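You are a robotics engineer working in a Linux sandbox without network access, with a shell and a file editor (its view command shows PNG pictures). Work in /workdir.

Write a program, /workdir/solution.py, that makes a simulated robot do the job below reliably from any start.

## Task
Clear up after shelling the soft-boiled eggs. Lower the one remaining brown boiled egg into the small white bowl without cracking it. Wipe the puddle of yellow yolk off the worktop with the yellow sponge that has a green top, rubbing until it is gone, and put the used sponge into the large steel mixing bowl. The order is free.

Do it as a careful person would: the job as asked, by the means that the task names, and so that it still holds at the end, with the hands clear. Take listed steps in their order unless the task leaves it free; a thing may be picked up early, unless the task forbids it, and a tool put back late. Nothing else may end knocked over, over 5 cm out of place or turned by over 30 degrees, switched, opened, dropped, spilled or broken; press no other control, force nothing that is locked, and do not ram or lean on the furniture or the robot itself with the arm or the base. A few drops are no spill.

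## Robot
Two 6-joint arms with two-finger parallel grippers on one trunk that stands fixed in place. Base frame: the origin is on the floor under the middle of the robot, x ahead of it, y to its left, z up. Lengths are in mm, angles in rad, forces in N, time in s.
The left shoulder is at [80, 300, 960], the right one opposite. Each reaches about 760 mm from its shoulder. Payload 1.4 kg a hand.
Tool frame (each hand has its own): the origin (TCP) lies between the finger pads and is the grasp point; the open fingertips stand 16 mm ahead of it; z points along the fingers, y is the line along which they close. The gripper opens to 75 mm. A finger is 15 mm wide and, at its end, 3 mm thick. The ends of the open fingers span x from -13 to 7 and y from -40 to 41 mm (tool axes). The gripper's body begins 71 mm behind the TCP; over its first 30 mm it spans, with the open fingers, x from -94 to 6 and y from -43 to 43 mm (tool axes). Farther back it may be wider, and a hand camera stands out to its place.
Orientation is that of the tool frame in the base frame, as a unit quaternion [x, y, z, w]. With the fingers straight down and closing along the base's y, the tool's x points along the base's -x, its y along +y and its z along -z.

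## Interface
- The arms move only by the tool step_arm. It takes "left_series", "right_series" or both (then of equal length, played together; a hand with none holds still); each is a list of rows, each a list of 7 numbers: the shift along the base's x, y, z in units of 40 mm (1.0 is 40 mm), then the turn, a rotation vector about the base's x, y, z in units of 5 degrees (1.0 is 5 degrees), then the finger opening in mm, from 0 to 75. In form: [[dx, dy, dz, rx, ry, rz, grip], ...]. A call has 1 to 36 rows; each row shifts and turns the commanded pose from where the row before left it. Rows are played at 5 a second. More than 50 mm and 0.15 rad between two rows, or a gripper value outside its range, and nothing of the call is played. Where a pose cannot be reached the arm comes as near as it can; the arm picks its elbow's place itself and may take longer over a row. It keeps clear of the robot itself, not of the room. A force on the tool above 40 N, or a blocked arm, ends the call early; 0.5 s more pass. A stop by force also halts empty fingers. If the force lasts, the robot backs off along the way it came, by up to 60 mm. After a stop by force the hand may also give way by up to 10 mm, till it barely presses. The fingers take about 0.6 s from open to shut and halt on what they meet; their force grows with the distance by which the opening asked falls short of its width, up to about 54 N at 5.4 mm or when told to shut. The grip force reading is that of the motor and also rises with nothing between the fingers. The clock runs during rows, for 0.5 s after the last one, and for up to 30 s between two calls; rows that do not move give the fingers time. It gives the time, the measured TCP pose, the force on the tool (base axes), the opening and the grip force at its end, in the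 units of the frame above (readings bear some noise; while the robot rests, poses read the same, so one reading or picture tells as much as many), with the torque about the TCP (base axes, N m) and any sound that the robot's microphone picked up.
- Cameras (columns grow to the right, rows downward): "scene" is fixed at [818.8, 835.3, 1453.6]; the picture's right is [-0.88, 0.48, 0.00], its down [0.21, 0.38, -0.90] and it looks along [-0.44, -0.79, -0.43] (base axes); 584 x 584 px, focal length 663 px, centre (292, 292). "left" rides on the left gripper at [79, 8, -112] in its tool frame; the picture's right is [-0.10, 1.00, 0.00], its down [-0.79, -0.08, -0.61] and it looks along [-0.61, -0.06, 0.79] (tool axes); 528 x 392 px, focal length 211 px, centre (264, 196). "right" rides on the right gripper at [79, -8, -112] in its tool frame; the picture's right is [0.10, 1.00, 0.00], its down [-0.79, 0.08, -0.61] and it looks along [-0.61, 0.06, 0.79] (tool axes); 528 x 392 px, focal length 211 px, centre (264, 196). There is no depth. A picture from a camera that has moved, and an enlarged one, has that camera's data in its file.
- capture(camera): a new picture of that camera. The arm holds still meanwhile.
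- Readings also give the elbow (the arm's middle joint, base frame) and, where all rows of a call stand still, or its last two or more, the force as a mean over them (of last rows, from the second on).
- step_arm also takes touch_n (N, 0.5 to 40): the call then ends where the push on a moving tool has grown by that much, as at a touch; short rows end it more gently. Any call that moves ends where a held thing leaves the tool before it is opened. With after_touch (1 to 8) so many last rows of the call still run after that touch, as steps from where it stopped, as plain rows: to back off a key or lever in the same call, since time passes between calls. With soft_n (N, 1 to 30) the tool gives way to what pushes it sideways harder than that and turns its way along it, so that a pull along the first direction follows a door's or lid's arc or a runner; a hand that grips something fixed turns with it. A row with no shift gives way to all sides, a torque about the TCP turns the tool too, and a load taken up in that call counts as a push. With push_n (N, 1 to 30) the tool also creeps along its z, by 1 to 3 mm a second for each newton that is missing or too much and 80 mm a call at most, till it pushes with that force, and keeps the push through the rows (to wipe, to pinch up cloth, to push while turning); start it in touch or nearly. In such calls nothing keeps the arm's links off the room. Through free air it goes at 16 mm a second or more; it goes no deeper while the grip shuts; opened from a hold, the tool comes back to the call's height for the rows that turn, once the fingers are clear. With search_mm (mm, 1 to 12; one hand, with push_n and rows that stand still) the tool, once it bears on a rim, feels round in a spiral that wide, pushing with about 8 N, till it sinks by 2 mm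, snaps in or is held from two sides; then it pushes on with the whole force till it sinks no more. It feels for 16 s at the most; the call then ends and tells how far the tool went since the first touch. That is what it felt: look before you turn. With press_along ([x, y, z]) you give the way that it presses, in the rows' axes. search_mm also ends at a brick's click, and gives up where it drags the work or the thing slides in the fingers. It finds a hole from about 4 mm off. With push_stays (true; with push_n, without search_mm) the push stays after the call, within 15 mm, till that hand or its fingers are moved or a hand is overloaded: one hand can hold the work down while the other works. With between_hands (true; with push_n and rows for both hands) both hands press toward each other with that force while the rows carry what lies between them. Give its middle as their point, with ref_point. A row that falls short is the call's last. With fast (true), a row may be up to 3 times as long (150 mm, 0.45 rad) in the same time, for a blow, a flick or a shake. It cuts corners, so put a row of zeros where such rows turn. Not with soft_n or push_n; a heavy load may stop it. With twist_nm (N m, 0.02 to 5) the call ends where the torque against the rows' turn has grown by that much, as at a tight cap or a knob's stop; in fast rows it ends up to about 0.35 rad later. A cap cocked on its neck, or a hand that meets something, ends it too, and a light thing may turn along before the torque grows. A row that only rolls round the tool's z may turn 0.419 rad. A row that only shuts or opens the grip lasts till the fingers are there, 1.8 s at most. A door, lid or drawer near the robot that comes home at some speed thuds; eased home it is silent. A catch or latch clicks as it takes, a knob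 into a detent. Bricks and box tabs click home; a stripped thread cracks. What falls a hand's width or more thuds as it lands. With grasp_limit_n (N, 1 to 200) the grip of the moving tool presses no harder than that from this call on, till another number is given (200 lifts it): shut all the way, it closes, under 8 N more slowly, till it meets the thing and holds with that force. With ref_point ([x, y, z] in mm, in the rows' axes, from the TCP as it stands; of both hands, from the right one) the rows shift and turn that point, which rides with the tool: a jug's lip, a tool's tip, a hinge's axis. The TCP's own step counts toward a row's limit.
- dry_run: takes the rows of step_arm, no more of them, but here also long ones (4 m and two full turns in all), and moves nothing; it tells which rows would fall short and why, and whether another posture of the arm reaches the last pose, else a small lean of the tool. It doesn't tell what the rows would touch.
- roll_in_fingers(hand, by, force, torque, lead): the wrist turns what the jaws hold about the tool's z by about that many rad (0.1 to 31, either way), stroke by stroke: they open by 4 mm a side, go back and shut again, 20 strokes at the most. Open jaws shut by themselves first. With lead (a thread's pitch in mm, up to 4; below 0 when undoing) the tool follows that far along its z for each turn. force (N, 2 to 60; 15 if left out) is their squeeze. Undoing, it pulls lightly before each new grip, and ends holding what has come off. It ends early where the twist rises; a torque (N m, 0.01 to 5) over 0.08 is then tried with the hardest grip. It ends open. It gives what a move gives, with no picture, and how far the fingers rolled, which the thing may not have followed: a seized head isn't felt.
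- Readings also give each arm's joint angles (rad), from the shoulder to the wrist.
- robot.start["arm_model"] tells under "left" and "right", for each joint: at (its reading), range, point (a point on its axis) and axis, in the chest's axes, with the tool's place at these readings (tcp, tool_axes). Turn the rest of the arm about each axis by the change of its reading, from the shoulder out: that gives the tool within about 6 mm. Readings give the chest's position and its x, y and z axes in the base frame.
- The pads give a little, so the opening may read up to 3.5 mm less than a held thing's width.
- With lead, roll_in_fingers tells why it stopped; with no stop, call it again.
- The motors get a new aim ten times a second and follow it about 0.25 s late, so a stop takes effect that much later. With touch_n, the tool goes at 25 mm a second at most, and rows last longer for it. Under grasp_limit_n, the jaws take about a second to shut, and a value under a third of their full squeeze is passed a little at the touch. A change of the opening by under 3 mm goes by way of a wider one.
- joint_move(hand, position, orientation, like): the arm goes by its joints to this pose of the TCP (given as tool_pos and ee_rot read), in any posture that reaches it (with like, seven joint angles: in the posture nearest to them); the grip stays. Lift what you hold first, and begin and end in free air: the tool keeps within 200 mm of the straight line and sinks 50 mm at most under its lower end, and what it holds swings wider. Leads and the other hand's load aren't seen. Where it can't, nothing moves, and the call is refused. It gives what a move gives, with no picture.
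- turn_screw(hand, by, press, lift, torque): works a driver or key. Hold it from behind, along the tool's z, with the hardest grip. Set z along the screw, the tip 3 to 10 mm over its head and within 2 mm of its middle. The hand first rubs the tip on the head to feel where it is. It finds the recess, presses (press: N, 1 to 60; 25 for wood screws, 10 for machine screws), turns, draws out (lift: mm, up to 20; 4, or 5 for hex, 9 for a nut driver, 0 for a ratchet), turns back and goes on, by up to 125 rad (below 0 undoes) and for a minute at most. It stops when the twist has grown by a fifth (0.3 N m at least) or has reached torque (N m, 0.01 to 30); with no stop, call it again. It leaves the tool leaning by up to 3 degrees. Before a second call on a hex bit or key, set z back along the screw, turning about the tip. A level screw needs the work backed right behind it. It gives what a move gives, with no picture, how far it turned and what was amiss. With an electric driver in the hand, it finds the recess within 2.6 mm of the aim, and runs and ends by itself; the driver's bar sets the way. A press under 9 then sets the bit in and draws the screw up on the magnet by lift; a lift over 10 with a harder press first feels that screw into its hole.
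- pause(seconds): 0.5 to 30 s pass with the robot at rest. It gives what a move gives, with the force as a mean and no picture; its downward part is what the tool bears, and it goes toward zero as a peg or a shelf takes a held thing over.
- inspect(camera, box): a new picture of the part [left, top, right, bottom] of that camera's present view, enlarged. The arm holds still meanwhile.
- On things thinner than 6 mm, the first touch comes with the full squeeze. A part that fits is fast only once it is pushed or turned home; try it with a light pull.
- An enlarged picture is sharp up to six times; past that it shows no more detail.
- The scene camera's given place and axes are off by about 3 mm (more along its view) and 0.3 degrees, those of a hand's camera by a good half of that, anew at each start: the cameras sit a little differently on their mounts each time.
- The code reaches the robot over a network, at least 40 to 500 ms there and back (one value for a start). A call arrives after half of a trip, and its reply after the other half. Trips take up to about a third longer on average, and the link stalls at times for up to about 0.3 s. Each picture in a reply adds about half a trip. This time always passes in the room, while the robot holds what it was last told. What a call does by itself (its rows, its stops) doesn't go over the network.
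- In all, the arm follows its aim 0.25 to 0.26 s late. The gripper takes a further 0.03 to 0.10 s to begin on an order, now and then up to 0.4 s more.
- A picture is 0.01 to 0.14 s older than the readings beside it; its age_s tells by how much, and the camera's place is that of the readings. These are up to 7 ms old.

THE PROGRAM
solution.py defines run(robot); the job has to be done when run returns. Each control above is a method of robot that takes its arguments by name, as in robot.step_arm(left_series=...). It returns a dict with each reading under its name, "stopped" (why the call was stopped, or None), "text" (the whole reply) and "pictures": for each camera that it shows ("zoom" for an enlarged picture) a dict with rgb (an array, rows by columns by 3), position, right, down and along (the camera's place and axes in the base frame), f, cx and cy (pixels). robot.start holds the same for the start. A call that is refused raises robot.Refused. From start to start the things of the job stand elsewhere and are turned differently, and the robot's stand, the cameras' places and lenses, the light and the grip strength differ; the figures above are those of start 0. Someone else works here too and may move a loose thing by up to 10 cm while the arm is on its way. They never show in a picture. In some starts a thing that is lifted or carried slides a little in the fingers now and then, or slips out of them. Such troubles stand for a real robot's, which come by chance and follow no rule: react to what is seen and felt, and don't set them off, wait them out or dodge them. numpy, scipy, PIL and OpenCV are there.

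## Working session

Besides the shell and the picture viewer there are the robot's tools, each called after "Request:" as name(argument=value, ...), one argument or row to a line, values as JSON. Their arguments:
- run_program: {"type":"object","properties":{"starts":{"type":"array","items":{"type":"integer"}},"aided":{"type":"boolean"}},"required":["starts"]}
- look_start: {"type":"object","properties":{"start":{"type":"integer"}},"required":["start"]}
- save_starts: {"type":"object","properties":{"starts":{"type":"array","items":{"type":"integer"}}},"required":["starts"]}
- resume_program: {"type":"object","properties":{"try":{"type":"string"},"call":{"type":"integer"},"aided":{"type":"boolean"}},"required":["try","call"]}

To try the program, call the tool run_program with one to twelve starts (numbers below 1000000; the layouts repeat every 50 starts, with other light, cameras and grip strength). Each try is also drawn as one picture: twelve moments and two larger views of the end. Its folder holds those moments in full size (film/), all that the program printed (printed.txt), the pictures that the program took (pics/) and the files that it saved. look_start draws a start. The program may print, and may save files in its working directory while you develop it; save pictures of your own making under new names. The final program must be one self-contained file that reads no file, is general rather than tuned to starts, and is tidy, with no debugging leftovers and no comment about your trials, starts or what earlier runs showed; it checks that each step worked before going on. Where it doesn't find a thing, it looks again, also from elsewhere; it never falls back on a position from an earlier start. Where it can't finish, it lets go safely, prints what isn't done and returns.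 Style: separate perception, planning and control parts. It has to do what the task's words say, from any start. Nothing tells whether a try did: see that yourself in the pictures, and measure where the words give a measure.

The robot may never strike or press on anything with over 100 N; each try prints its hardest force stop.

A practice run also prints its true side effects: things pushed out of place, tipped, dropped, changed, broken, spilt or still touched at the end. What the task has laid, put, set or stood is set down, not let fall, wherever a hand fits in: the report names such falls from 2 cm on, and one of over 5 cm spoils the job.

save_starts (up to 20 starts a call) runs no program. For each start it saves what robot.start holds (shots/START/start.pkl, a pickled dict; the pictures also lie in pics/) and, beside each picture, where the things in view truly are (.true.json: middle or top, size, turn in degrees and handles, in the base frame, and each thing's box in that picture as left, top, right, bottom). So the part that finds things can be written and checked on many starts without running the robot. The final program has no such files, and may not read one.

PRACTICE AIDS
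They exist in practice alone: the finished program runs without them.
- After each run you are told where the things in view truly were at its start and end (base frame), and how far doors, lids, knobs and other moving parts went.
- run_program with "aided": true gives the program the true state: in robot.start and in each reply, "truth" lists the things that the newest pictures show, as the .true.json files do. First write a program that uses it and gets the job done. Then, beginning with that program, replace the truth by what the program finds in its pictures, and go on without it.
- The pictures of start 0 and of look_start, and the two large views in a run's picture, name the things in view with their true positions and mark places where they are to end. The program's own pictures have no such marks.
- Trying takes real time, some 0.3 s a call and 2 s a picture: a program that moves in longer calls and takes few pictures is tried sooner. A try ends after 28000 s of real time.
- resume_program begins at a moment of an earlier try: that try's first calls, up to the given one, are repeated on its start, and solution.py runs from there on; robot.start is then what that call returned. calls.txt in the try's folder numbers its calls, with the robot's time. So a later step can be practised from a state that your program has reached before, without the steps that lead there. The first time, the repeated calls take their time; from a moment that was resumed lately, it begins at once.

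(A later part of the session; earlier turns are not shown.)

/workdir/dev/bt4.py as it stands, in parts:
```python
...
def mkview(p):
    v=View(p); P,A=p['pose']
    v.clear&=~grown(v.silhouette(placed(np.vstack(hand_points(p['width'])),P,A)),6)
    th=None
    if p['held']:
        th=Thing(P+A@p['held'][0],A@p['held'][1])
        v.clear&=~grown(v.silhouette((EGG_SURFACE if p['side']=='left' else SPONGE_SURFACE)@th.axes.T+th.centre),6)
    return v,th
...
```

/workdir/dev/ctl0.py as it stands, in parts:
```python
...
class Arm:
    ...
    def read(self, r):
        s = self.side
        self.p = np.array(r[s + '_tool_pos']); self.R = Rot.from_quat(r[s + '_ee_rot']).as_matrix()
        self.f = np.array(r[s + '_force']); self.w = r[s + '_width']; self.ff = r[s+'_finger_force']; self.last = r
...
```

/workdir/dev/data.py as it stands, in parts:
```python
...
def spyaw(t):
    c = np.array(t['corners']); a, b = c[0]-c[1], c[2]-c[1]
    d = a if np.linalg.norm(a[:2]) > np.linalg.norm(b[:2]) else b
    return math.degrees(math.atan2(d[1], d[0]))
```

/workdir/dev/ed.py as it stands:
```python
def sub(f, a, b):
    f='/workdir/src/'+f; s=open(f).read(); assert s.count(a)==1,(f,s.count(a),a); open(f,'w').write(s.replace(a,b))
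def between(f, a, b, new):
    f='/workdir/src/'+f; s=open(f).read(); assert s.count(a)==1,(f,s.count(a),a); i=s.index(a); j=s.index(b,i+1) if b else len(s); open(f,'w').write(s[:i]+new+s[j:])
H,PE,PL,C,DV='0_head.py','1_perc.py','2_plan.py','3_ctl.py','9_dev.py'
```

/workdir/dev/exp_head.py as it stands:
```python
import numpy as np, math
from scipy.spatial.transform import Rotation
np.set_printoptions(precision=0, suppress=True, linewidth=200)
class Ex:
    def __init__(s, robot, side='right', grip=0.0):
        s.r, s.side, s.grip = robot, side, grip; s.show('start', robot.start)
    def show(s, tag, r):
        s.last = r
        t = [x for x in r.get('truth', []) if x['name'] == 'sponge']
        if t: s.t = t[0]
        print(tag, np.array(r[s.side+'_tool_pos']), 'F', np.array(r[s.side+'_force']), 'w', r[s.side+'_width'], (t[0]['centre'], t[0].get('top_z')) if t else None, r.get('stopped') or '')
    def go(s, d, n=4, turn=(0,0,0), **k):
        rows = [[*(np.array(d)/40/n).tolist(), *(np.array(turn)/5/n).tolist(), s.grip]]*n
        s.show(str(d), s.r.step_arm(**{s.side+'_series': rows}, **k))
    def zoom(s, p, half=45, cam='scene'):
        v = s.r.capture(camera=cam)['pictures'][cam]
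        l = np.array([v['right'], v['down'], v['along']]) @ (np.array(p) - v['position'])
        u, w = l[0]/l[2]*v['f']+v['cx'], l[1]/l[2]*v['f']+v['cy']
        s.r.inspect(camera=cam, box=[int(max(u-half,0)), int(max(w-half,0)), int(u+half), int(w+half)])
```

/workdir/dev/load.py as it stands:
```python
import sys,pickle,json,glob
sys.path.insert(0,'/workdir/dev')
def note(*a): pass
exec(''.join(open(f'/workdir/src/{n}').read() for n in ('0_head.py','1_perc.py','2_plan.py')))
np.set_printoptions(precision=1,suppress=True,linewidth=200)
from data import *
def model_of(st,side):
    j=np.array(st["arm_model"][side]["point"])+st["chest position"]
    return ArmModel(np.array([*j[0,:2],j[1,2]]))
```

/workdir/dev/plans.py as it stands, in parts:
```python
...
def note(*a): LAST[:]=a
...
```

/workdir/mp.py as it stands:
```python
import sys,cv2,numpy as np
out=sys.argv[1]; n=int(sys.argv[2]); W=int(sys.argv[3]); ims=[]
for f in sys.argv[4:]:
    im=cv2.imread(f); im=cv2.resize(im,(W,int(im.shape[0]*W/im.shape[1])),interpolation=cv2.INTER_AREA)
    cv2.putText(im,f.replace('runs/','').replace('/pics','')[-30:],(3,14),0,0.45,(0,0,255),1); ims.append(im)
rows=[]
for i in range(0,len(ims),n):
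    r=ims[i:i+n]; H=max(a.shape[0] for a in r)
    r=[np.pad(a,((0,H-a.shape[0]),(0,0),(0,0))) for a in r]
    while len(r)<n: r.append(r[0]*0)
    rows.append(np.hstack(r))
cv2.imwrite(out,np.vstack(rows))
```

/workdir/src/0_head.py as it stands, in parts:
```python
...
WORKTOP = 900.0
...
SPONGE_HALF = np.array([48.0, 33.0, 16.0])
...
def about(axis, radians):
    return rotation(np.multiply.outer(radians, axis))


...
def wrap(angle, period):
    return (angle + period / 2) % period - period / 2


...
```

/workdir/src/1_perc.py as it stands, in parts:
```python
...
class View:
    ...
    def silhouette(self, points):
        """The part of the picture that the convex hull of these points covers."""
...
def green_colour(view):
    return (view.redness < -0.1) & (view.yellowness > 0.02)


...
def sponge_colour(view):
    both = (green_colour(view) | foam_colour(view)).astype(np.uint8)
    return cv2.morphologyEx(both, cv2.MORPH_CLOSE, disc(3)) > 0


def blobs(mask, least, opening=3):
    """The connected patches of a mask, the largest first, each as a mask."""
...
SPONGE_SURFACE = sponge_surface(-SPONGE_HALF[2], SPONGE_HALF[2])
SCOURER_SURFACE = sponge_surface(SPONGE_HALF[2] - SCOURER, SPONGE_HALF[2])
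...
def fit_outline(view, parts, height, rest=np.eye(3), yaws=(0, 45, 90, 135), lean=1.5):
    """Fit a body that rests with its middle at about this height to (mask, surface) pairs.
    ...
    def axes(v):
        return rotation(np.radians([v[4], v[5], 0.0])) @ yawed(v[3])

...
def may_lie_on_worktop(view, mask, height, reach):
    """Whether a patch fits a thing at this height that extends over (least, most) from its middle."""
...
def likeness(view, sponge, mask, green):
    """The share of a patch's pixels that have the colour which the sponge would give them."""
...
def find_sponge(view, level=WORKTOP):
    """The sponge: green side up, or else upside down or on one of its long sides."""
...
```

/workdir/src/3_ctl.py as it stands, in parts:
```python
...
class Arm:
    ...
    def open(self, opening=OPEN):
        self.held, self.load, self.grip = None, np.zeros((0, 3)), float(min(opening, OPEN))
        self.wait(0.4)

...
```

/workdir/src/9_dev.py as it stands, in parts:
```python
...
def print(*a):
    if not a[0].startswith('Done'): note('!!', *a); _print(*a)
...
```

Request:
resume_program(
  try="022_start39",
  call=340,
  aided=true,
)

```text
start 39: the program ran to its end; ended at 667 s after 19 calls; force stops 1, the hardest at 40 N; side effects: sponge is still touched; picture: runs/023_start39/film.png
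truly, at the start (base frame, mm): boiled egg middle [560.0, 187.0, 920.0], turned -70.0 degrees; cereal bowl middle [605.0, 444.0, 934.0], turned 134.0 degrees; sponge middle [688.0, -67.0, 933.0]; steel mixing bowl middle [580.0, -381.0, 950.0], turned -82.0 degrees; back left burner knob middle [769.0, 147.0, 916.0], turned to 0.0 degrees (shut 0.0, open 150.0); back right burner knob middle [769.0, -117.0, 916.0], turned to 0.0 degrees (shut 0.0, open 150.0); front left burner knob middle [769.0, 81.0, 916.0], turned to 0.0 degrees (shut 0.0, open 150.0); top narrow unit drawer middle [790.0, 475.0, 778.0], slid to 0.0 (shut 0.0, open 660.0)
truly, at the end (base frame, mm): boiled egg middle [560.0, 187.0, 920.0], turned -70.0 degrees; cereal bowl middle [605.0, 444.0, 934.0], turned 134.0 degrees; sponge middle [653.0, -75.0, 940.0]; steel mixing bowl middle [580.0, -381.0, 950.0], turned -82.0 degrees; front right burner knob middle [769.0, -51.0, 916.0], turned to 0.0 degrees (shut 0.0, open 150.0); back right burner knob middle [769.0, -117.0, 916.0], turned to 0.0 degrees (shut 0.0, open 150.0); middle burner knob middle [769.0, 15.0, 916.0], turned to 0.0 degrees (shut 0.0, open 150.0); front left burner knob middle [769.0, 81.0, 916.0], turned to 0.0 degrees (shut 0.0, open 150.0); top wide unit pan drawer middle [786.0, -85.0, 775.0], slid to 0.0 (shut 0.0, open 660.0); back left burner knob middle [769.0, 147.0, 916.0], turned to 0.0 degrees (shut 0.0, open 150.0); medium burner cap middle [900.0, -191.0, 935.0], turned -90.0 degrees; medium burner crown middle [900.0, -190.0, 926.0], turned -90.0 degrees; small saucepan middle [939.0, 6.0, 996.0], turned -175.0 degrees; wok burner cap middle [1004.0, 14.0, 932.0], turned -90.0 degrees; wok burner crown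 middle [1003.0, 15.0, 924.0], turned -90.0 degrees; centre pan support middle [1007.0, 15.0, 927.0], turned -90.0 degrees
truly, parts that move: back left burner knob turns from 0 (shut) to 150 (open) degrees: 0 at the start, 0 to 0 on the way, 0 at the end; back right burner knob turns from 0 (shut) to 150 (open) degrees: 0 at the start, 0 to 0 on the way, 0 at the end; front left burner knob turns from 0 (shut) to 150 (open) degrees: 0 at the start, 0 to 0 on the way, 0 at the end; top narrow unit drawer slides from 0 (shut) to 660 (open) mm: 0 at the start, 0 to 0 on the way, 0 at the end; front right burner knob turns from 0 (shut) to 150 (open) degrees: 0 at the start, 0 to 0 on the way, 0 at the end; middle burner knob turns from 0 (shut) to 150 (open) degrees: 0 at the start, 0 to 0 on the way, 0 at the end; top wide unit pan drawer slides from 0 (shut) to 660 (open) mm: 0 at the start, 0 to 0 on the way, 0 at the end
start [600. -62. 970.] F [25.  4. -8.] w 3.6 ([651.0, -64.0, 940.0], 973.0) 
25 22 [ 15. -88.  -5.] [ 606. -109.  971.] F [28. 12. -9.] w 3.6 ([653.0, -90.0, 942.0], 977.0) 
45 22 [ 37. -52.   0.] [ 626. -136.  973.] F [ 6.  9. -9.] w 3.6 ([666.0, -106.0, 943.0], 981.0) 
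0 22 [-54. 130.   0.] [597. -70. 973.] F [ 11.  -2. -11.] w 3.6 ([649.0, -69.0, 943.0], 978.0) 
-25 22 [17. 78.  0.] [612. -24. 967.] F [ -1. -13.  -9.] w 3.6 ([659.0, -40.0, 938.0], 968.0) 
-45 22 [37. 52.  0.] [629.  -3. 963.] F [  4. -10.  -4.] w 3.6 ([672.0, -26.0, 935.0], 962.0) 
0 22 [ -54. -130.    0.] [588. -80. 970.] F [ 33.  10. -11.] w 3.6 ([643.0, -74.0, 941.0], 976.0) 
0 8 [-13.   0. -47.] [584. -79. 952.] F [28.  5. -7.] w 3.6 ([641.0, -74.0, 931.0], 964.0) 
0 8 [-15.   0.   2.] [576. -81. 957.] F [ 35.   7. -10.] w 3.6 ([636.0, -75.0, 934.0], 968.0) 
0 45 [ 71.   0. 111.] [612. -80. 998.] F [  6.  -1. -16.] w 3.6 ([658.0, -74.0, 958.0], 997.0) 
0 65 [57.  0. 40.] [ 635.  -78. 1010.] F [  2.  -0. -14.] w 3.6 ([673.0, -72.0, 964.0], 1006.0) 
0 22 [-100.    0. -106.] [602. -83. 967.] F [15.  5. -6.] w 3.6 ([653.0, -75.0, 940.0], 976.0) stopped in row 12 (right hand): the force on the tool passed its limit at 40 N (the readings are from after the stop); the commanded pose is now the measured one
```

```bash
cd /workdir; python3 mp.py m.png 4 350 runs/023_start39/pics/*zoom*.png
```

```text
(no output)
```

View /workdir/m.png

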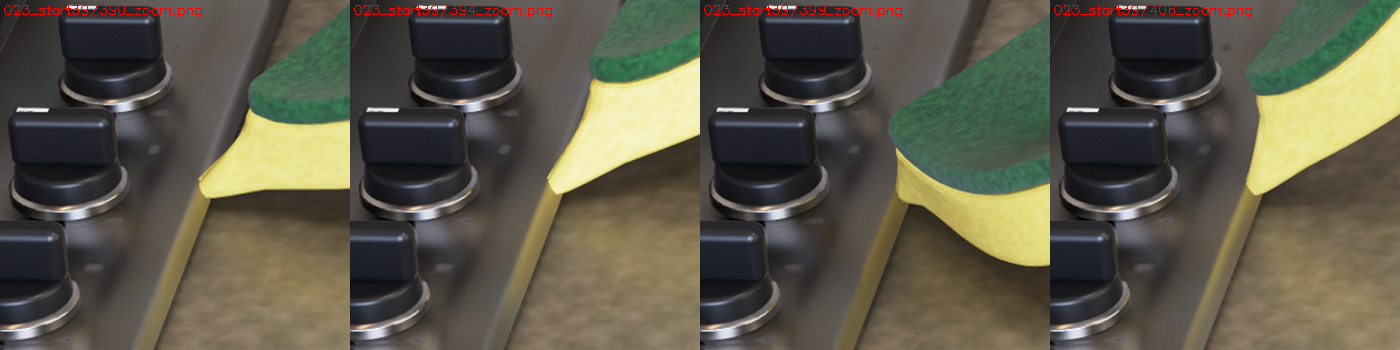

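```bash
cd /workdir; cat dev/exp_head.py > solution.py; cat >> solution.py <<'E'
def run(robot):
    e = Ex(robot)
    e.go((35,0,50), 8)
    for i in range(12):
        e.go((-2,0,16), 3)
        if e.last['stopped'] or e.t['centre'][2] > 1030: break
E
```

```text
(no output)
```

Request:
resume_program(
  try="022_start39",
  call=340,
  aided=true,
)

```text
start 39: the program ran to its end; ended at 648 s after 13 calls; force stops 0; side effects: sponge is still touched; picture: runs/024_start39/film.png
truly, at the start (base frame, mm): boiled egg middle [560.0, 187.0, 920.0], turned -70.0 degrees; cereal bowl middle [605.0, 444.0, 934.0], turned 134.0 degrees; sponge middle [688.0, -67.0, 933.0]; steel mixing bowl middle [580.0, -381.0, 950.0], turned -82.0 degrees; back left burner knob middle [769.0, 147.0, 916.0], turned to 0.0 degrees (shut 0.0, open 150.0); back right burner knob middle [769.0, -117.0, 916.0], turned to 0.0 degrees (shut 0.0, open 150.0); front left burner knob middle [769.0, 81.0, 916.0], turned to 0.0 degrees (shut 0.0, open 150.0); top narrow unit drawer middle [790.0, 475.0, 778.0], slid to 0.0 (shut 0.0, open 660.0)
truly, at the end (base frame, mm): boiled egg middle [560.0, 187.0, 920.0], turned -70.0 degrees; cereal bowl middle [605.0, 444.0, 934.0], turned 134.0 degrees; sponge middle [661.0, -65.0, 971.0]; steel mixing bowl middle [580.0, -381.0, 950.0], turned -82.0 degrees; front right burner knob middle [769.0, -51.0, 916.0], turned to 0.0 degrees (shut 0.0, open 150.0); back right burner knob middle [769.0, -117.0, 916.0], turned to 0.0 degrees (shut 0.0, open 150.0); middle burner knob middle [769.0, 15.0, 916.0], turned to 0.0 degrees (shut 0.0, open 150.0); front left burner knob middle [769.0, 81.0, 916.0], turned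 to 0.0 degrees (shut 0.0, open 150.0); back left burner knob middle [769.0, 147.0, 916.0], turned to 0.0 degrees (shut 0.0, open 150.0); top wide unit pan drawer middle [786.0, -85.0, 775.0], slid to 0.0 (shut 0.0, open 660.0); medium burner cap middle [900.0, -191.0, 935.0], turned -90.0 degrees; medium burner crown middle [900.0, -190.0, 926.0], turned -90.0 degrees; small saucepan middle [939.0, 6.0, 996.0], turned -175.0 degrees; wok burner cap middle [1004.0, 14.0, 932.0], turned -90.0 degrees; wok burner crown middle [1003.0, 15.0, 924.0], turned -90.0 degrees; centre pan support middle [1007.0, 15.0, 927.0], turned -90.0 degrees
truly, parts that move: back left burner knob turns from 0 (shut) to 150 (open) degrees: 0 at the start, 0 to 0 on the way, 0 at the end; back right burner knob turns from 0 (shut) to 150 (open) degrees: 0 at the start, 0 to 0 on the way, 0 at the end; front left burner knob turns from 0 (shut) to 150 (open) degrees: 0 at the start, 0 to 0 on the way, 0 at the end; top narrow unit drawer slides from 0 (shut) to 660 (open) mm: 0 at the start, 0 to 0 on the way, 0 at the end; front right burner knob turns from 0 (shut) to 150 (open) degrees: 0 at the start, 0 to 0 on the way, 0 at the end; middle burner knob turns from 0 (shut) to 150 (open) degrees: 0 at the start, 0 to 0 on the way, 0 at the end; top wide unit pan drawer slides from 0 (shut) to 660 (open) mm: 0 at the start, 0 to 0 on the way, 0 at the end
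start [600. -62. 970.] F [25.  4. -8.] w 3.6 ([651.0, -64.0, 940.0], 973.0) 
(35, 0, 50) [618. -62. 994.] F [  2.  -5. -14.] w 3.6 ([662.0, -63.0, 955.0], 992.0) 
(-2, 0, 16) [618. -62. 999.] F [ 10.  -2. -14.] w 3.6 ([662.0, -63.0, 958.0], 996.0) 
(-2, 0, 16) [ 618.  -62. 1005.] F [  8.  -1. -17.] w 3.6 ([662.0, -64.0, 962.0], 1001.0) 
(-2, 0, 16) [ 619.  -62. 1011.] F [  3.  -6. -21.] w 3.6 ([662.0, -64.0, 965.0], 1006.0) 
(-2, 0, 16) [ 620.  -62. 1015.] F [  8.  -4. -19.] w 3.6 ([664.0, -63.0, 968.0], 1010.0) 
(-2, 0, 16) [ 620.  -62. 1016.] F [  9.  -2. -20.] w 3.6 ([663.0, -63.0, 968.0], 1010.0) 
(-2, 0, 16) [ 619.  -63. 1016.] F [ 10.  -3. -19.] w 3.6 ([663.0, -63.0, 968.0], 1011.0) 
(-2, 0, 16) [ 618.  -63. 1019.] F [ 10.  -3. -20.] w 3.6 ([662.0, -64.0, 971.0], 1014.0) 
(-2, 0, 16) [ 617.  -64. 1021.] F [ 14.  -1. -21.] w 3.7 ([662.0, -64.0, 971.0], 1015.0) 
(-2, 0, 16) [ 616.  -64. 1020.] F [ 13.  -2. -21.] w 3.7 ([662.0, -65.0, 971.0], 1014.0) 
(-2, 0, 16) [ 616.  -64. 1020.] F [ 13.  -1. -21.] w 3.7 ([661.0, -65.0, 971.0], 1014.0) 
(-2, 0, 16) [ 616.  -64. 1021.] F [ 14.  -1. -21.] w 3.7 ([661.0, -65.0, 971.0], 1014.0) 
(-2, 0, 16) [ 616.  -64. 1021.] F [ 15.  -1. -22.] w 3.7 ([661.0, -65.0, 971.0], 1014.0)
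```

```bash
cd /workdir; cat dev/exp_head.py > solution.py; cat >> solution.py <<'E'
def run(robot):
    e = Ex(robot)
    e.go((20,20,50), 8)
    for i in range(14):
        e.go((-7,4,7), 3)
        if e.last['stopped'] or e.t['centre'][2] > 1000: break
E
```

```text
(no output)
```

Request:
resume_program(
  try="022_start39",
  call=340,
  aided=true,
)

```text
start 39: the program ran to its end; ended at 649 s after 12 calls; force stops 1, the hardest at 40 N; side effects: sponge is still touched; picture: runs/025_start39/film.png
truly, at the start (base frame, mm): boiled egg middle [560.0, 187.0, 920.0], turned -70.0 degrees; cereal bowl middle [605.0, 444.0, 934.0], turned 134.0 degrees; sponge middle [688.0, -67.0, 933.0]; steel mixing bowl middle [580.0, -381.0, 950.0], turned -82.0 degrees; back left burner knob middle [769.0, 147.0, 916.0], turned to 0.0 degrees (shut 0.0, open 150.0); back right burner knob middle [769.0, -117.0, 916.0], turned to 0.0 degrees (shut 0.0, open 150.0); front left burner knob middle [769.0, 81.0, 916.0], turned to 0.0 degrees (shut 0.0, open 150.0); top narrow unit drawer middle [790.0, 475.0, 778.0], slid to 0.0 (shut 0.0, open 660.0)
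truly, at the end (base frame, mm): boiled egg middle [560.0, 187.0, 920.0], turned -70.0 degrees; cereal bowl middle [605.0, 444.0, 934.0], turned 134.0 degrees; sponge middle [662.0, -54.0, 948.0]; steel mixing bowl middle [580.0, -381.0, 950.0], turned -82.0 degrees; front right burner knob middle [769.0, -51.0, 916.0], turned to 0.0 degrees (shut 0.0, open 150.0); middle burner knob middle [769.0, 15.0, 916.0], turned to 0.0 degrees (shut 0.0, open 150.0); back right burner knob middle [769.0, -117.0, 916.0], turned to 0.0 degrees (shut 0.0, open 150.0); front left burner knob middle [769.0, 81.0, 916.0], turned to 0.0 degrees (shut 0.0, open 150.0); back left burner knob middle [769.0, 147.0, 916.0], turned to 0.0 degrees (shut 0.0, open 150.0); top wide unit pan drawer middle [786.0, -85.0, 775.0], slid to 0.0 (shut 0.0, open 660.0); medium burner cap middle [900.0, -191.0, 935.0], turned -90.0 degrees; medium burner crown middle [900.0, -190.0, 926.0], turned -90.0 degrees; small saucepan middle [939.0, 6.0, 996.0], turned -175.0 degrees; small burner cap middle [898.0, 218.0, 935.0], turned -90.0 degrees; small burner crown middle [898.0, 219.0, 926.0], turned -90.0 degrees; wok burner cap middle [1004.0, 14.0, 932.0], turned -90.0 degrees
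truly, parts that move: back left burner knob turns from 0 (shut) to 150 (open) degrees: 0 at the start, 0 to 0 on the way, 0 at the end; back right burner knob turns from 0 (shut) to 150 (open) degrees: 0 at the start, 0 to 0 on the way, 0 at the end; front left burner knob turns from 0 (shut) to 150 (open) degrees: 0 at the start, 0 to 0 on the way, 0 at the end; top narrow unit drawer slides from 0 (shut) to 660 (open) mm: 0 at the start, 0 to 0 on the way, 0 at the end; front right burner knob turns from 0 (shut) to 150 (open) degrees: 0 at the start, 0 to 0 on the way, 0 at the end; middle burner knob turns from 0 (shut) to 150 (open) degrees: 0 at the start, 0 to 0 on the way, 0 at the end; top wide unit pan drawer slides from 0 (shut) to 660 (open) mm: 0 at the start, 0 to 0 on the way, 0 at the end
start [600. -62. 970.] F [25.  4. -8.] w 3.6 ([651.0, -64.0, 940.0], 973.0) 
(20, 20, 50) [612. -54. 993.] F [  6.  -7. -15.] w 3.6 ([658.0, -59.0, 954.0], 991.0) 
(-7, 4, 7) [609. -52. 994.] F [  8.  -7. -15.] w 3.6 ([656.0, -57.0, 955.0], 992.0) 
(-7, 4, 7) [606. -50. 995.] F [ 15.  -2. -15.] w 3.6 ([655.0, -57.0, 955.0], 991.0) 
(-7, 4, 7) [603. -48. 999.] F [  8.  -9. -19.] w 3.6 ([653.0, -56.0, 958.0], 996.0) 
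(-7, 4, 7) [ 601.  -48. 1002.] F [ 14.  -8. -19.] w 3.6 ([652.0, -56.0, 960.0], 999.0) 
(-7, 4, 7) [ 598.  -47. 1004.] F [ 17.  -6. -20.] w 3.6 ([650.0, -55.0, 961.0], 1000.0) 
(-7, 4, 7) [ 596.  -45. 1007.] F [ 11. -13. -24.] w 3.7 ([649.0, -55.0, 963.0], 1003.0) 
(-7, 4, 7) [ 593.  -44. 1010.] F [ 21.  -8. -22.] w 3.7 ([647.0, -54.0, 964.0], 1006.0) 
(-7, 4, 7) [ 591.  -42. 1012.] F [ 21.  -8. -24.] w 3.7 ([646.0, -53.0, 965.0], 1007.0) 
(-7, 4, 7) [ 589.  -40. 1013.] F [ 16. -14. -28.] w 3.6 ([645.0, -52.0, 966.0], 1009.0) 
(-7, 4, 7) [ 587.  -38. 1016.] F [ 10. -20. -32.] w 3.6 ([644.0, -51.0, 968.0], 1011.0) 
(-7, 4, 7) [619. -51. 985.] F [  5.  -7. -12.] w 3.6 ([664.0, -58.0, 948.0], 985.0) stopped in row 3 (right hand): the force on the tool passed its limit at 40 N (the readings are from after the stop); the commanded pose is now the measured one
```

```bash
cd /workdir; cut -c1-135 runs/022_start39/log.txt | grep -v 'likeness\|  view' | grep -B32 '^838 r' ; cut -c1-135 runs/022_start39/log.txt | grep -v '  view' | grep -B24 '^68 r'
```

```text
807 r shift<nudge 7 [566.2 -63.1 989.3] h68 t48 lag [22 -2 -5] F5 w32.1 0.0 | [688 -64 934] y-23 962.0 tool [  13 -112   71] {'stops so
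809 r wait<open<nudge 2 [566.7 -63.6 989.3] h68 t48 lag [22 -1 -5] F1 w74.8 0.1 | [688 -64 934] y-23 962.0 tool [  13 -112   71] {'stop
812 r travel<sight_sponge 10 [ 533.8  -74.  1039.1] h27 t37 lag [ 23  -2 -11] F5 w74.8 0.0 | [688 -64 934] y-23 962.0 tool [-51 -59 170
  see sponge sight [716.  -51.8 922.3] 70 err [ 28.   12.2 -11.7] -87
814 r travel<sight_sponge 7 [ 640.6  -67.  1038.3] h22 t54 lag [ 24  -4 -10] F11 w74.8 0.1 | [688 -64 934] y-23 962.0 tool [ 59 -13  97
  see sponge sight [703.3 -56.8 929.3] 72 err [15.3  7.2 -4.7] -84
pinch 4.00 54.00 35.89 1.49
pinch 4.00 54.00 35.89 1.49
817 r travel<hover 6 [ 618.5  -91.2 1004. ] h26 t50 lag [23 -5 -2] F8 w74.8 0.0 | [688 -64 934] y-23 962.0 tool [  5  -5 102] {'stops s
  see sponge stage 0 [697.7 -56.9 933.7] 74 err [ 9.7  7.1 -0.3] -83
pinch 8.00 54.00 36.62 1.21
819 r reach<hover 5 [645.7 -93.3 990.8] h30 t51 lag [ 24  -4 -14] F11 w74.8 0.2 | [688 -64 934] y-23 962.0 tool [11  5 76] {'stops so f
  see sponge stage 1 [694.9 -58.5 934.2] 77 err [6.9 5.5 0.2] -79
pinch 8.00 54.00 35.89 1.30
821 r reach<hover 4 [642.9 -94.6 967.3] h30 t49 lag [24 -3 -1] F6 w74.8 0.0 | [688 -64 934] y-23 962.0 tool [-10   4  63] {'stops so fa
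  see sponge stage 1 [696.6 -58.7 935.9] 76 err [8.6 5.3 1.9] -81
pinch 8.00 54.00 36.35 1.24
823 r reach<hover 4 [645.9 -94.6 990.1] h30 t51 lag [ 23  -3 -10] F7 w74.8 0.1 | [688 -64 934] y-23 962.0 tool [10  6 76] {'stops so fa
  see sponge stage 1 [694.2 -58.6 934.6] 77 err [6.2 5.4 0.6] -80
pinch 12.00 54.00 36.07 1.33
825 r reach<hover 3 [645.7 -97.2 980.9] h34 t50 lag [ 23  -4 -12] F1 w74.8 0.0 | [688 -64 934] y-23 962.0 tool [ 2  5 71] {'stops so fa
  see sponge stage 1 [693.3 -60.1 934.8] 79 err [5.3 3.9 0.8] -78
pinch 12.00 54.00 36.05 1.28
826 r reach<hover 3 [645.  -99.  977.6] h34 t50 lag [23 -4 -9] F5 w74.8 0.1 | [688 -64 934] y-23 962.0 tool [-2  5 70] {'stops so far':
  see sponge stage 1 [692.7 -60.3 935.3] 79 err [4.7 3.7 1.3] -78
pinch 12.00 54.00 36.09 1.26
829 r reach<pinch 7 [662.  -87.2 947.4] h35 t50 lag [ 27  -3 -13] F17 w75.0 0.1 | [693 -60 931] y-29 955.0 tool [-14   5  42] {'stops s
830 r shift<settle 2 [669.1 -83.5 946.2] h36 t50 lag [ 28  -6 -15] F10 w75.0 0.7 | [697 -58 931] y-34 954.0 tool [-12   5  39] {'stops 
831 r shift<settle 1 [670.  -82.8 945.8] h36 t50 lag [ 29 -10 -15] F8 w75.0 0.4 | [697 -58 931] y-35 954.0 tool [-12   4  37] {'stops s
832 r shift<settle 1 [670.8 -83.6 946.6] h36 t50 lag [ 30 -12 -15] F16 w75.0 0.9 | [698 -58 931] y-34 955.0 tool [-12   5  38] {'stops 
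834 r shift<close 6 [656.8 -85.1 938.4] h36 t49 lag [27 -4  1] F8 w75.0 0.3 | [689 -59 926] y-31 945.0 tool [-18   2  39] {'stops so fa
837 r wait<close<pull_free 2 [655.6 -83.9 940. ] h35 t49 lag [29 -5  0] F6 w4.9 32.1 | [697 -65 927] y-16 948.0 tool [-20  -9  42] {'st
838 r wait<close<pull_free 2 [655.6 -83.9 940.1] h35 t49 lag [29 -5  0] F6 w4.9 32.5 | [697 -65 927] y-16 948.0 tool [-20  -9  42] {'st
sponge likeness 3 0.00
  see sponge stage 1 [695.5 -58.3 934.6] 72 err [7.5 7.7 0.6] -87
pinch 8.00 54.00 36.04 1.27
62 r travel<hover 14 [ 636.3 -101.8 1000.6] h28 t53 lag [ 0 -1  7] F8 w74.3 0.1 | [688 -66 934] y-20 962.0 tool [15  7 90] 
sponge likeness 0 0.55
sponge likeness 1 0.14
sponge likeness 2 0.42
sponge likeness 3 0.42
  see sponge stage 0 [696.4 -59.4 935.1] 80 err [8.4 6.6 1.1] -79
pinch 8.00 54.00 35.14 1.57
64 r reach<hover 4 [647.4 -96.3 988.7] h28 t53 lag [ 5  1 -1] F8 w74.3 0.0 | [688 -66 934] y-20 962.0 tool [14  7 73] 
sponge likeness 0 0.57
sponge likeness 1 0.00
sponge likeness 2 0.45
sponge likeness 3 0.00
  see sponge stage 1 [694.7 -58.3 934.9] 81 err [6.7 7.7 0.9] -79
pinch 12.00 54.00 35.79 1.49
65 r reach<hover 3 [655.3 -93.3 985.6] h32 t54 lag [ 3 -2 -7] F2 w74.3 0.1 | [688 -66 934] y-20 962.0 tool [17  6 64] 
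sponge likeness 0 0.61
sponge likeness 1 0.00
sponge likeness 2 0.47
sponge likeness 3 0.00
  see sponge stage 1 [694.8 -60.8 935.3] 82 err [6.8 5.2 1.3] -78
pinch 12.00 54.00 35.46 1.54
68 r reach<pinch 8 [668.5 -82.  940.2] h34 t53 lag [ 8 -5 -4] F1 w74.5 0.4 | [690 -61 922] y-30 942.0 tool [-3  5 35] 
```

```bash
cd /workdir; cat dev/exp_head.py > solution.py; cat >> solution.py <<'E'
def run(robot):
    e = Ex(robot)
    print([k for k in robot.start])
    e.go((75,10,-30), 8)
    e.grip = 75.; e.go((0,0,0), 3)
    e.go((-60,0,80), 8)
    print('aim should be', np.array([556,-46,981.])+(15,10,50))
    print(robot.dry_run(right_series=[[0,0,0,0,0,0,75.]])['text'])
    print(robot.dry_run(right_series=[[20,0,0,0,0,0,75.]])['text'])
    r = robot.joint_move(hand='right', position=[540,-60,1050], orientation=list(e.last['right_ee_rot']))
    print(r['text'][:600]); e.show('jm', r)
    for d in ((0,0,30),(0,0,-30),(0,0,-30),(0,0,30),(30,0,0),(-30,0,0),(-30,0,0),(30,0,0)): e.go(d, 8)
E
```

```text
(no output)
```

Request:
resume_program(
  try="022_start39",
  call=340,
  aided=true,
)

```text
start 39: the program ran to its end; ended at 658 s after 14 calls; force stops 0; side effects: none; picture: runs/026_start39/film.png
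truly, at the start (base frame, mm): boiled egg middle [560.0, 187.0, 920.0], turned -70.0 degrees; cereal bowl middle [605.0, 444.0, 934.0], turned 134.0 degrees; sponge middle [688.0, -67.0, 933.0]; steel mixing bowl middle [580.0, -381.0, 950.0], turned -82.0 degrees; back left burner knob middle [769.0, 147.0, 916.0], turned to 0.0 degrees (shut 0.0, open 150.0); back right burner knob middle [769.0, -117.0, 916.0], turned to 0.0 degrees (shut 0.0, open 150.0); front left burner knob middle [769.0, 81.0, 916.0], turned to 0.0 degrees (shut 0.0, open 150.0); top narrow unit drawer middle [790.0, 475.0, 778.0], slid to 0.0 (shut 0.0, open 660.0)
truly, at the end (base frame, mm): boiled egg middle [560.0, 187.0, 920.0], turned -70.0 degrees; cereal bowl middle [605.0, 444.0, 934.0], turned 134.0 degrees; sponge middle [688.0, -63.0, 934.0]; steel mixing bowl middle [580.0, -381.0, 950.0], turned -82.0 degrees; front right burner knob middle [769.0, -51.0, 916.0], turned to 0.0 degrees (shut 0.0, open 150.0); back right burner knob middle [769.0, -117.0, 916.0], turned to 0.0 degrees (shut 0.0, open 150.0); middle burner knob middle [769.0, 15.0, 916.0], turned to 0.0 degrees (shut 0.0, open 150.0); front left burner knob middle [769.0, 81.0, 916.0], turned to 0.0 degrees (shut 0.0, open 150.0); back left burner knob middle [769.0, 147.0, 916.0], turned to 0.0 degrees (shut 0.0, open 150.0); top wide unit pan drawer middle [786.0, -85.0, 775.0], slid to 0.0 (shut 0.0, open 660.0); medium burner cap middle [900.0, -191.0, 935.0], turned -90.0 degrees; medium burner crown middle [900.0, -190.0, 926.0], turned -90.0 degrees
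truly, parts that move: back left burner knob turns from 0 (shut) to 150 (open) degrees: 0 at the start, 0 to 0 on the way, 0 at the end; back right burner knob turns from 0 (shut) to 150 (open) degrees: 0 at the start, 0 to 0 on the way, 0 at the end; front left burner knob turns from 0 (shut) to 150 (open) degrees: 0 at the start, 0 to 0 on the way, 0 at the end; top narrow unit drawer slides from 0 (shut) to 660 (open) mm: 0 at the start, 0 to 0 on the way, 0 at the end; front right burner knob turns from 0 (shut) to 150 (open) degrees: 0 at the start, 0 to 0 on the way, 0 at the end; middle burner knob turns from 0 (shut) to 150 (open) degrees: 0 at the start, 0 to 0 on the way, 0 at the end; top wide unit pan drawer slides from 0 (shut) to 660 (open) mm: 0 at the start, 0 to 0 on the way, 0 at the end
start [600. -62. 970.] F [25.  4. -8.] w 3.6 ([651.0, -64.0, 940.0], 973.0) 
['stopped', 'text', 'clock', 'left_tool_pos', 'left_ee_rot', 'left_force', 'left_ft_torque', 'left_width', 'left_finger_force', 'left_joint angles', 'left_elbow', 'right_tool_pos', 'right_ee_rot', 'right_force', 'right_ft_torque', 'right_width', 'right_finger_force', 'right_joint angles', 'right_elbow', "right joints allow a turn about the tool's z of", 'chest position', 'chest axes', 'truth', 'pictures', 'arm_model']
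(75, 10, -30) [640. -42. 953.] F [-8. -5. -4.] w 3.4 ([677.0, -49.0, 930.0], 956.0) 
(0, 0, 0) [635. -41. 950.] F [-0. -0. -0.] w 74.6 ([687.0, -58.0, 931.0], 957.0) 
(-60, 0, 80) [ 576.  -37. 1023.] F [4. 2. 1.] w 74.6 ([688.0, -63.0, 934.0], 962.0) 
aim should be [ 571.  -36. 1031.]
every row is in reach
right hand would fall short: row 1 (row 1: the arm is stretched; short by 749.0 mm and 0.0 rad; no clear posture reaches the last pose from here)
clock: 640.0
left_tool_pos: [277.7, 358.1, 1063.2]
left_ee_rot: [-0.102, 0.989, 0.022, 0.104]
left_force: [-0.9, 0.7, 0.2]
left_ft_torque: [-0.02, 0.0, 0.01]
left_width: 75.0
left_finger_force: 0.0
left_joint angles: [-0.244, -0.15, 0.0, 1.611, 1.468, 1.585, -0.04]
left_elbow: [41.1, 295.0, 1221.0]
right_tool_pos: [544.0, -58.1, 1050.5]
right_ee_rot: [-0.092, 0.897, 0.031, 0.43]
right_force: [7.5, 5.3, 4.1]
right_ft_torque: [-0.01, 0.0, -0.06]
right_width: 74.6
right_finger_force: 0.0
right_joint angles: [0.532, 0.471, 0.0, 1.171, 0.637, 1.847, 0.199]
right_elbow: [180.9, -228.9, 1194.9]
chest
jm [ 544.  -58. 1050.] F [8. 5. 4.] w 74.6 ([688.0, -63.0, 934.0], 962.0) 
(0, 0, 30) [ 539.  -61. 1084.] F [-6. -4. -3.] w 74.6 ([688.0, -63.0, 934.0], 962.0) 
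(0, 0, -30) [ 541.  -60. 1045.] F [0. 1. 1.] w 74.6 ([688.0, -63.0, 934.0], 962.0) 
(0, 0, -30) [ 541.  -59. 1014.] F [4. 4. 2.] w 74.6 ([688.0, -63.0, 934.0], 962.0) 
(0, 0, 30) [ 541.  -60. 1045.] F [-3. -1. -2.] w 74.6 ([688.0, -63.0, 934.0], 962.0) 
(30, 0, 0) [ 569.  -60. 1054.] F [-6. -3. -4.] w 74.6 ([688.0, -63.0, 934.0], 962.0) 
(-30, 0, 0) [ 542.  -61. 1044.] F [6. 3. 3.] w 74.6 ([688.0, -63.0, 934.0], 962.0) 
(-30, 0, 0) [ 510.  -61. 1044.] F [5. 4. 3.] w 74.6 ([688.0, -63.0, 934.0], 962.0) 
(30, 0, 0) [ 538.  -60. 1052.] F [-5. -2. -2.] w 74.6 ([688.0, -63.0, 934.0], 962.0)
```

```bash
cd /workdir; cat dev/st.py; python3 - <<'E'
exec(open('/workdir/dev/ed.py').read())
between(PE,'def find_sponge(','''        if top[0].sum() > 80''','''def find_sponge(view, level=WORKTOP):
    """The sponge: flat with its green side up, or else propped up, on a long side or upside down."""
    green, found = green_colour(view), [(0.0, None)]
    for mask in blobs(sponge_colour(view), 120):
        scourer = blobs(mask & green, 25, opening=2)
        if not scourer:
            continue
        whole, top = (mask, SPONGE_SURFACE), (scourer[0], SCOURER_SURFACE)
        if may_lie_on_worktop(view, mask, level + 24, (30, 70)):
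            for quarters, propped in ((0, 0), (0, 12), (1, 0), (2, 0), (3, 0)):
                rest = about(X, quarters * math.pi / 2)
                sponge = fit_outline(view, [whole] if quarters else [whole, top],
                                     level + np.abs(rest[2]) @ SPONGE_HALF + propped, rest, lean=1.5 + propped)[0]
                match = 0.0 if sponge is None else likeness(view, sponge, mask, green) - propped / 150
                note('sponge likeness', quarters, float(match))  #DEV
                if match > 0.86:
                    return sponge
                if match > 0.7:
                    found.append((match, sponge))
''')
E
python3 dev/st.py hand '022_start39' | head -40
```

```text
import sys; MODE=sys.argv[1]; RUNS=sys.argv[2:]; sys.argv[1]='none'
exec(open('/workdir/dev/bt4.py').read())
def old(view, level=WORKTOP):
    height = level + SPONGE_HALF[2]
    fits = [fit_outline(view, [(mask, SCOURER_SURFACE)], height, lean=1.5) for mask in blobs(green_colour(view), 80) if may_lie_on_worktop(view, mask, height + 12, (28, 66))]
    return min(fits, key=lambda fit: fit[1], default=(None, math.inf))[0]
fm=lambda s,t:'--' if s is None else '%d,%d,%d;%d'%(*np.round(s.centre-t['centre']),round(wrap(s.yaw-spyaw(t),180)))+('' if s.axes[2,2]>.9 else f' UP{s.axes[2,2]:.0f}')
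if MODE=='scene':
    out=[]
    for i in range(40):
        st,T=shot(i); v=View(st['pictures']['scene']); s=find_sponge(v)
        out.append(f"{i}:{max(LAST[1:],default=0):.2f} {fm(s,T['sponge'])}")
    print(' | '.join(out))
else:
  for d in sorted(sum((glob.glob(f'runs/{r}') for r in RUNS),[])):
    out=[]
    for f in sorted(glob.glob(d+'/view*.pkl')):
        p=pickle.load(open(f,'rb'))
        if p['side']!='right' or p['held'] or p['tag'] not in('hover','sight_sponge','look_round') or len(out)>5: continue
        v,_=mkview(p); t=p['truth']['sponge']; s=find_sponge(v)
        out.append(f"{max(LAST[1:],default=0):.2f} {fm(s,t)} ({fm(old(v),t)})")
    print(d[5:],' | '.join(out))
022_start39 3.00 9,3,-2;-1 (44,9,-20;-14) | 3.00 16,10,-4;-83 (16,9,-5;-84) | 3.00 14,8,-5;74 (39,12,-16;-22) | 3.00 18,8,-4;-18 (18,8,-5;-20) | 3.00 21,13,-2;84 (22,13,-3;85) | 3.00 8,8,1;-87 (8,7,0;-87)
```

```bash
cd /workdir; cat > dev/prop.py <<'E'
import sys; sys.argv[1:]=['none']
exec(open('/workdir/dev/bt4.py').read())
ims=[]
for i in (1,2,3,4,5,6):
    p=pickle.load(open(f'runs/022_start39/view{i:02d}.pkl','rb')); v,_=mkview(p); t=p['truth']['sponge']
    green=green_colour(v); mask=blobs(sponge_colour(v),120)[0]; sc=blobs(mask&green,25,opening=2)[0]
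    out=[]
    for h,lean in ((12,13.5),(20,20),(20,40)):
        s,mis=fit_outline(v,[(mask,SPONGE_SURFACE),(sc,SCOURER_SURFACE)],916+h,lean=lean)
        out.append('--' if s is None else f"{s.centre-t['centre']} {wrap(s.yaw-spyaw(t),180):.0f} lean {math.degrees(math.acos(s.axes[2,2])):.0f} mis {mis:.1f} L {likeness(v,s,mask,green):.2f}")
    print(i,out)
    im=v.rgb[...,::-1].copy()
    for m,c in ((mask,(255,0,0)),(sc,(255,255,255)))+(() if s is None else ((v.silhouette(SPONGE_SURFACE@s.axes.T+s.centre),(0,0,255)),(v.silhouette(SCOURER_SURFACE@s.axes.T+s.centre),(255,0,255)))):
        cv2.drawContours(im,cv2.findContours(m.astype(np.uint8),0,1)[0],-1,c,1)
    ims.append(cv2.resize(im[0:170,170:380],None,fx=2.2,fy=2.2))
cv2.imwrite('m.png',np.vstack([np.hstack(ims[:3]),np.hstack(ims[3:])]))
E
python3 dev/prop.py
```

```text
1 ['[ 6.9  1.3 -0.4] -3 lean 15 mis 0.7 L 0.71', '[ 2.6 -2.1  2.2] 3 lean 17 mis 0.7 L 0.72', '[ 2.6 -2.   2.1] 3 lean 17 mis 0.7 L 0.72']
2 ['[14.1  8.3 -5.2] 74 lean 17 mis 1.0 L 0.84', '[-0.3  5.3  1.8] 66 lean 18 mis 1.1 L 0.86', '[-0.5  5.2  1.9] 66 lean 18 mis 1.1 L 0.87']
3 ['[10.   4.1 -2.4] -14 lean 17 mis 0.9 L 0.73', '[4.  6.8 0.6] 85 lean 17 mis 0.9 L 0.76', '[4.2 6.8 0.6] 85 lean 17 mis 0.9 L 0.76']
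4 ['[12.6 12.9 -0.3] -40 lean 13 mis 0.8 L 0.77', '[-1.7  0.   3.5] 3 lean 16 mis 0.7 L 0.84', '[-1.8 -0.   3.6] 3 lean 16 mis 0.7 L 0.85']
5 ['[5.1 0.9 0.8] -4 lean 15 mis 0.6 L 0.75', '[4.2 0.  1.2] -2 lean 15 mis 0.6 L 0.76', '[4.2 0.  1.2] -2 lean 15 mis 0.6 L 0.76']
6 ['[6.2 4.1 1.5] -12 lean 15 mis 0.9 L 0.71', '[-1.6  2.8  4.4] -88 lean 15 mis 0.8 L 0.71', '[-1.6  2.8  4.4] -88 lean 15 mis 0.8 L 0.71']
```

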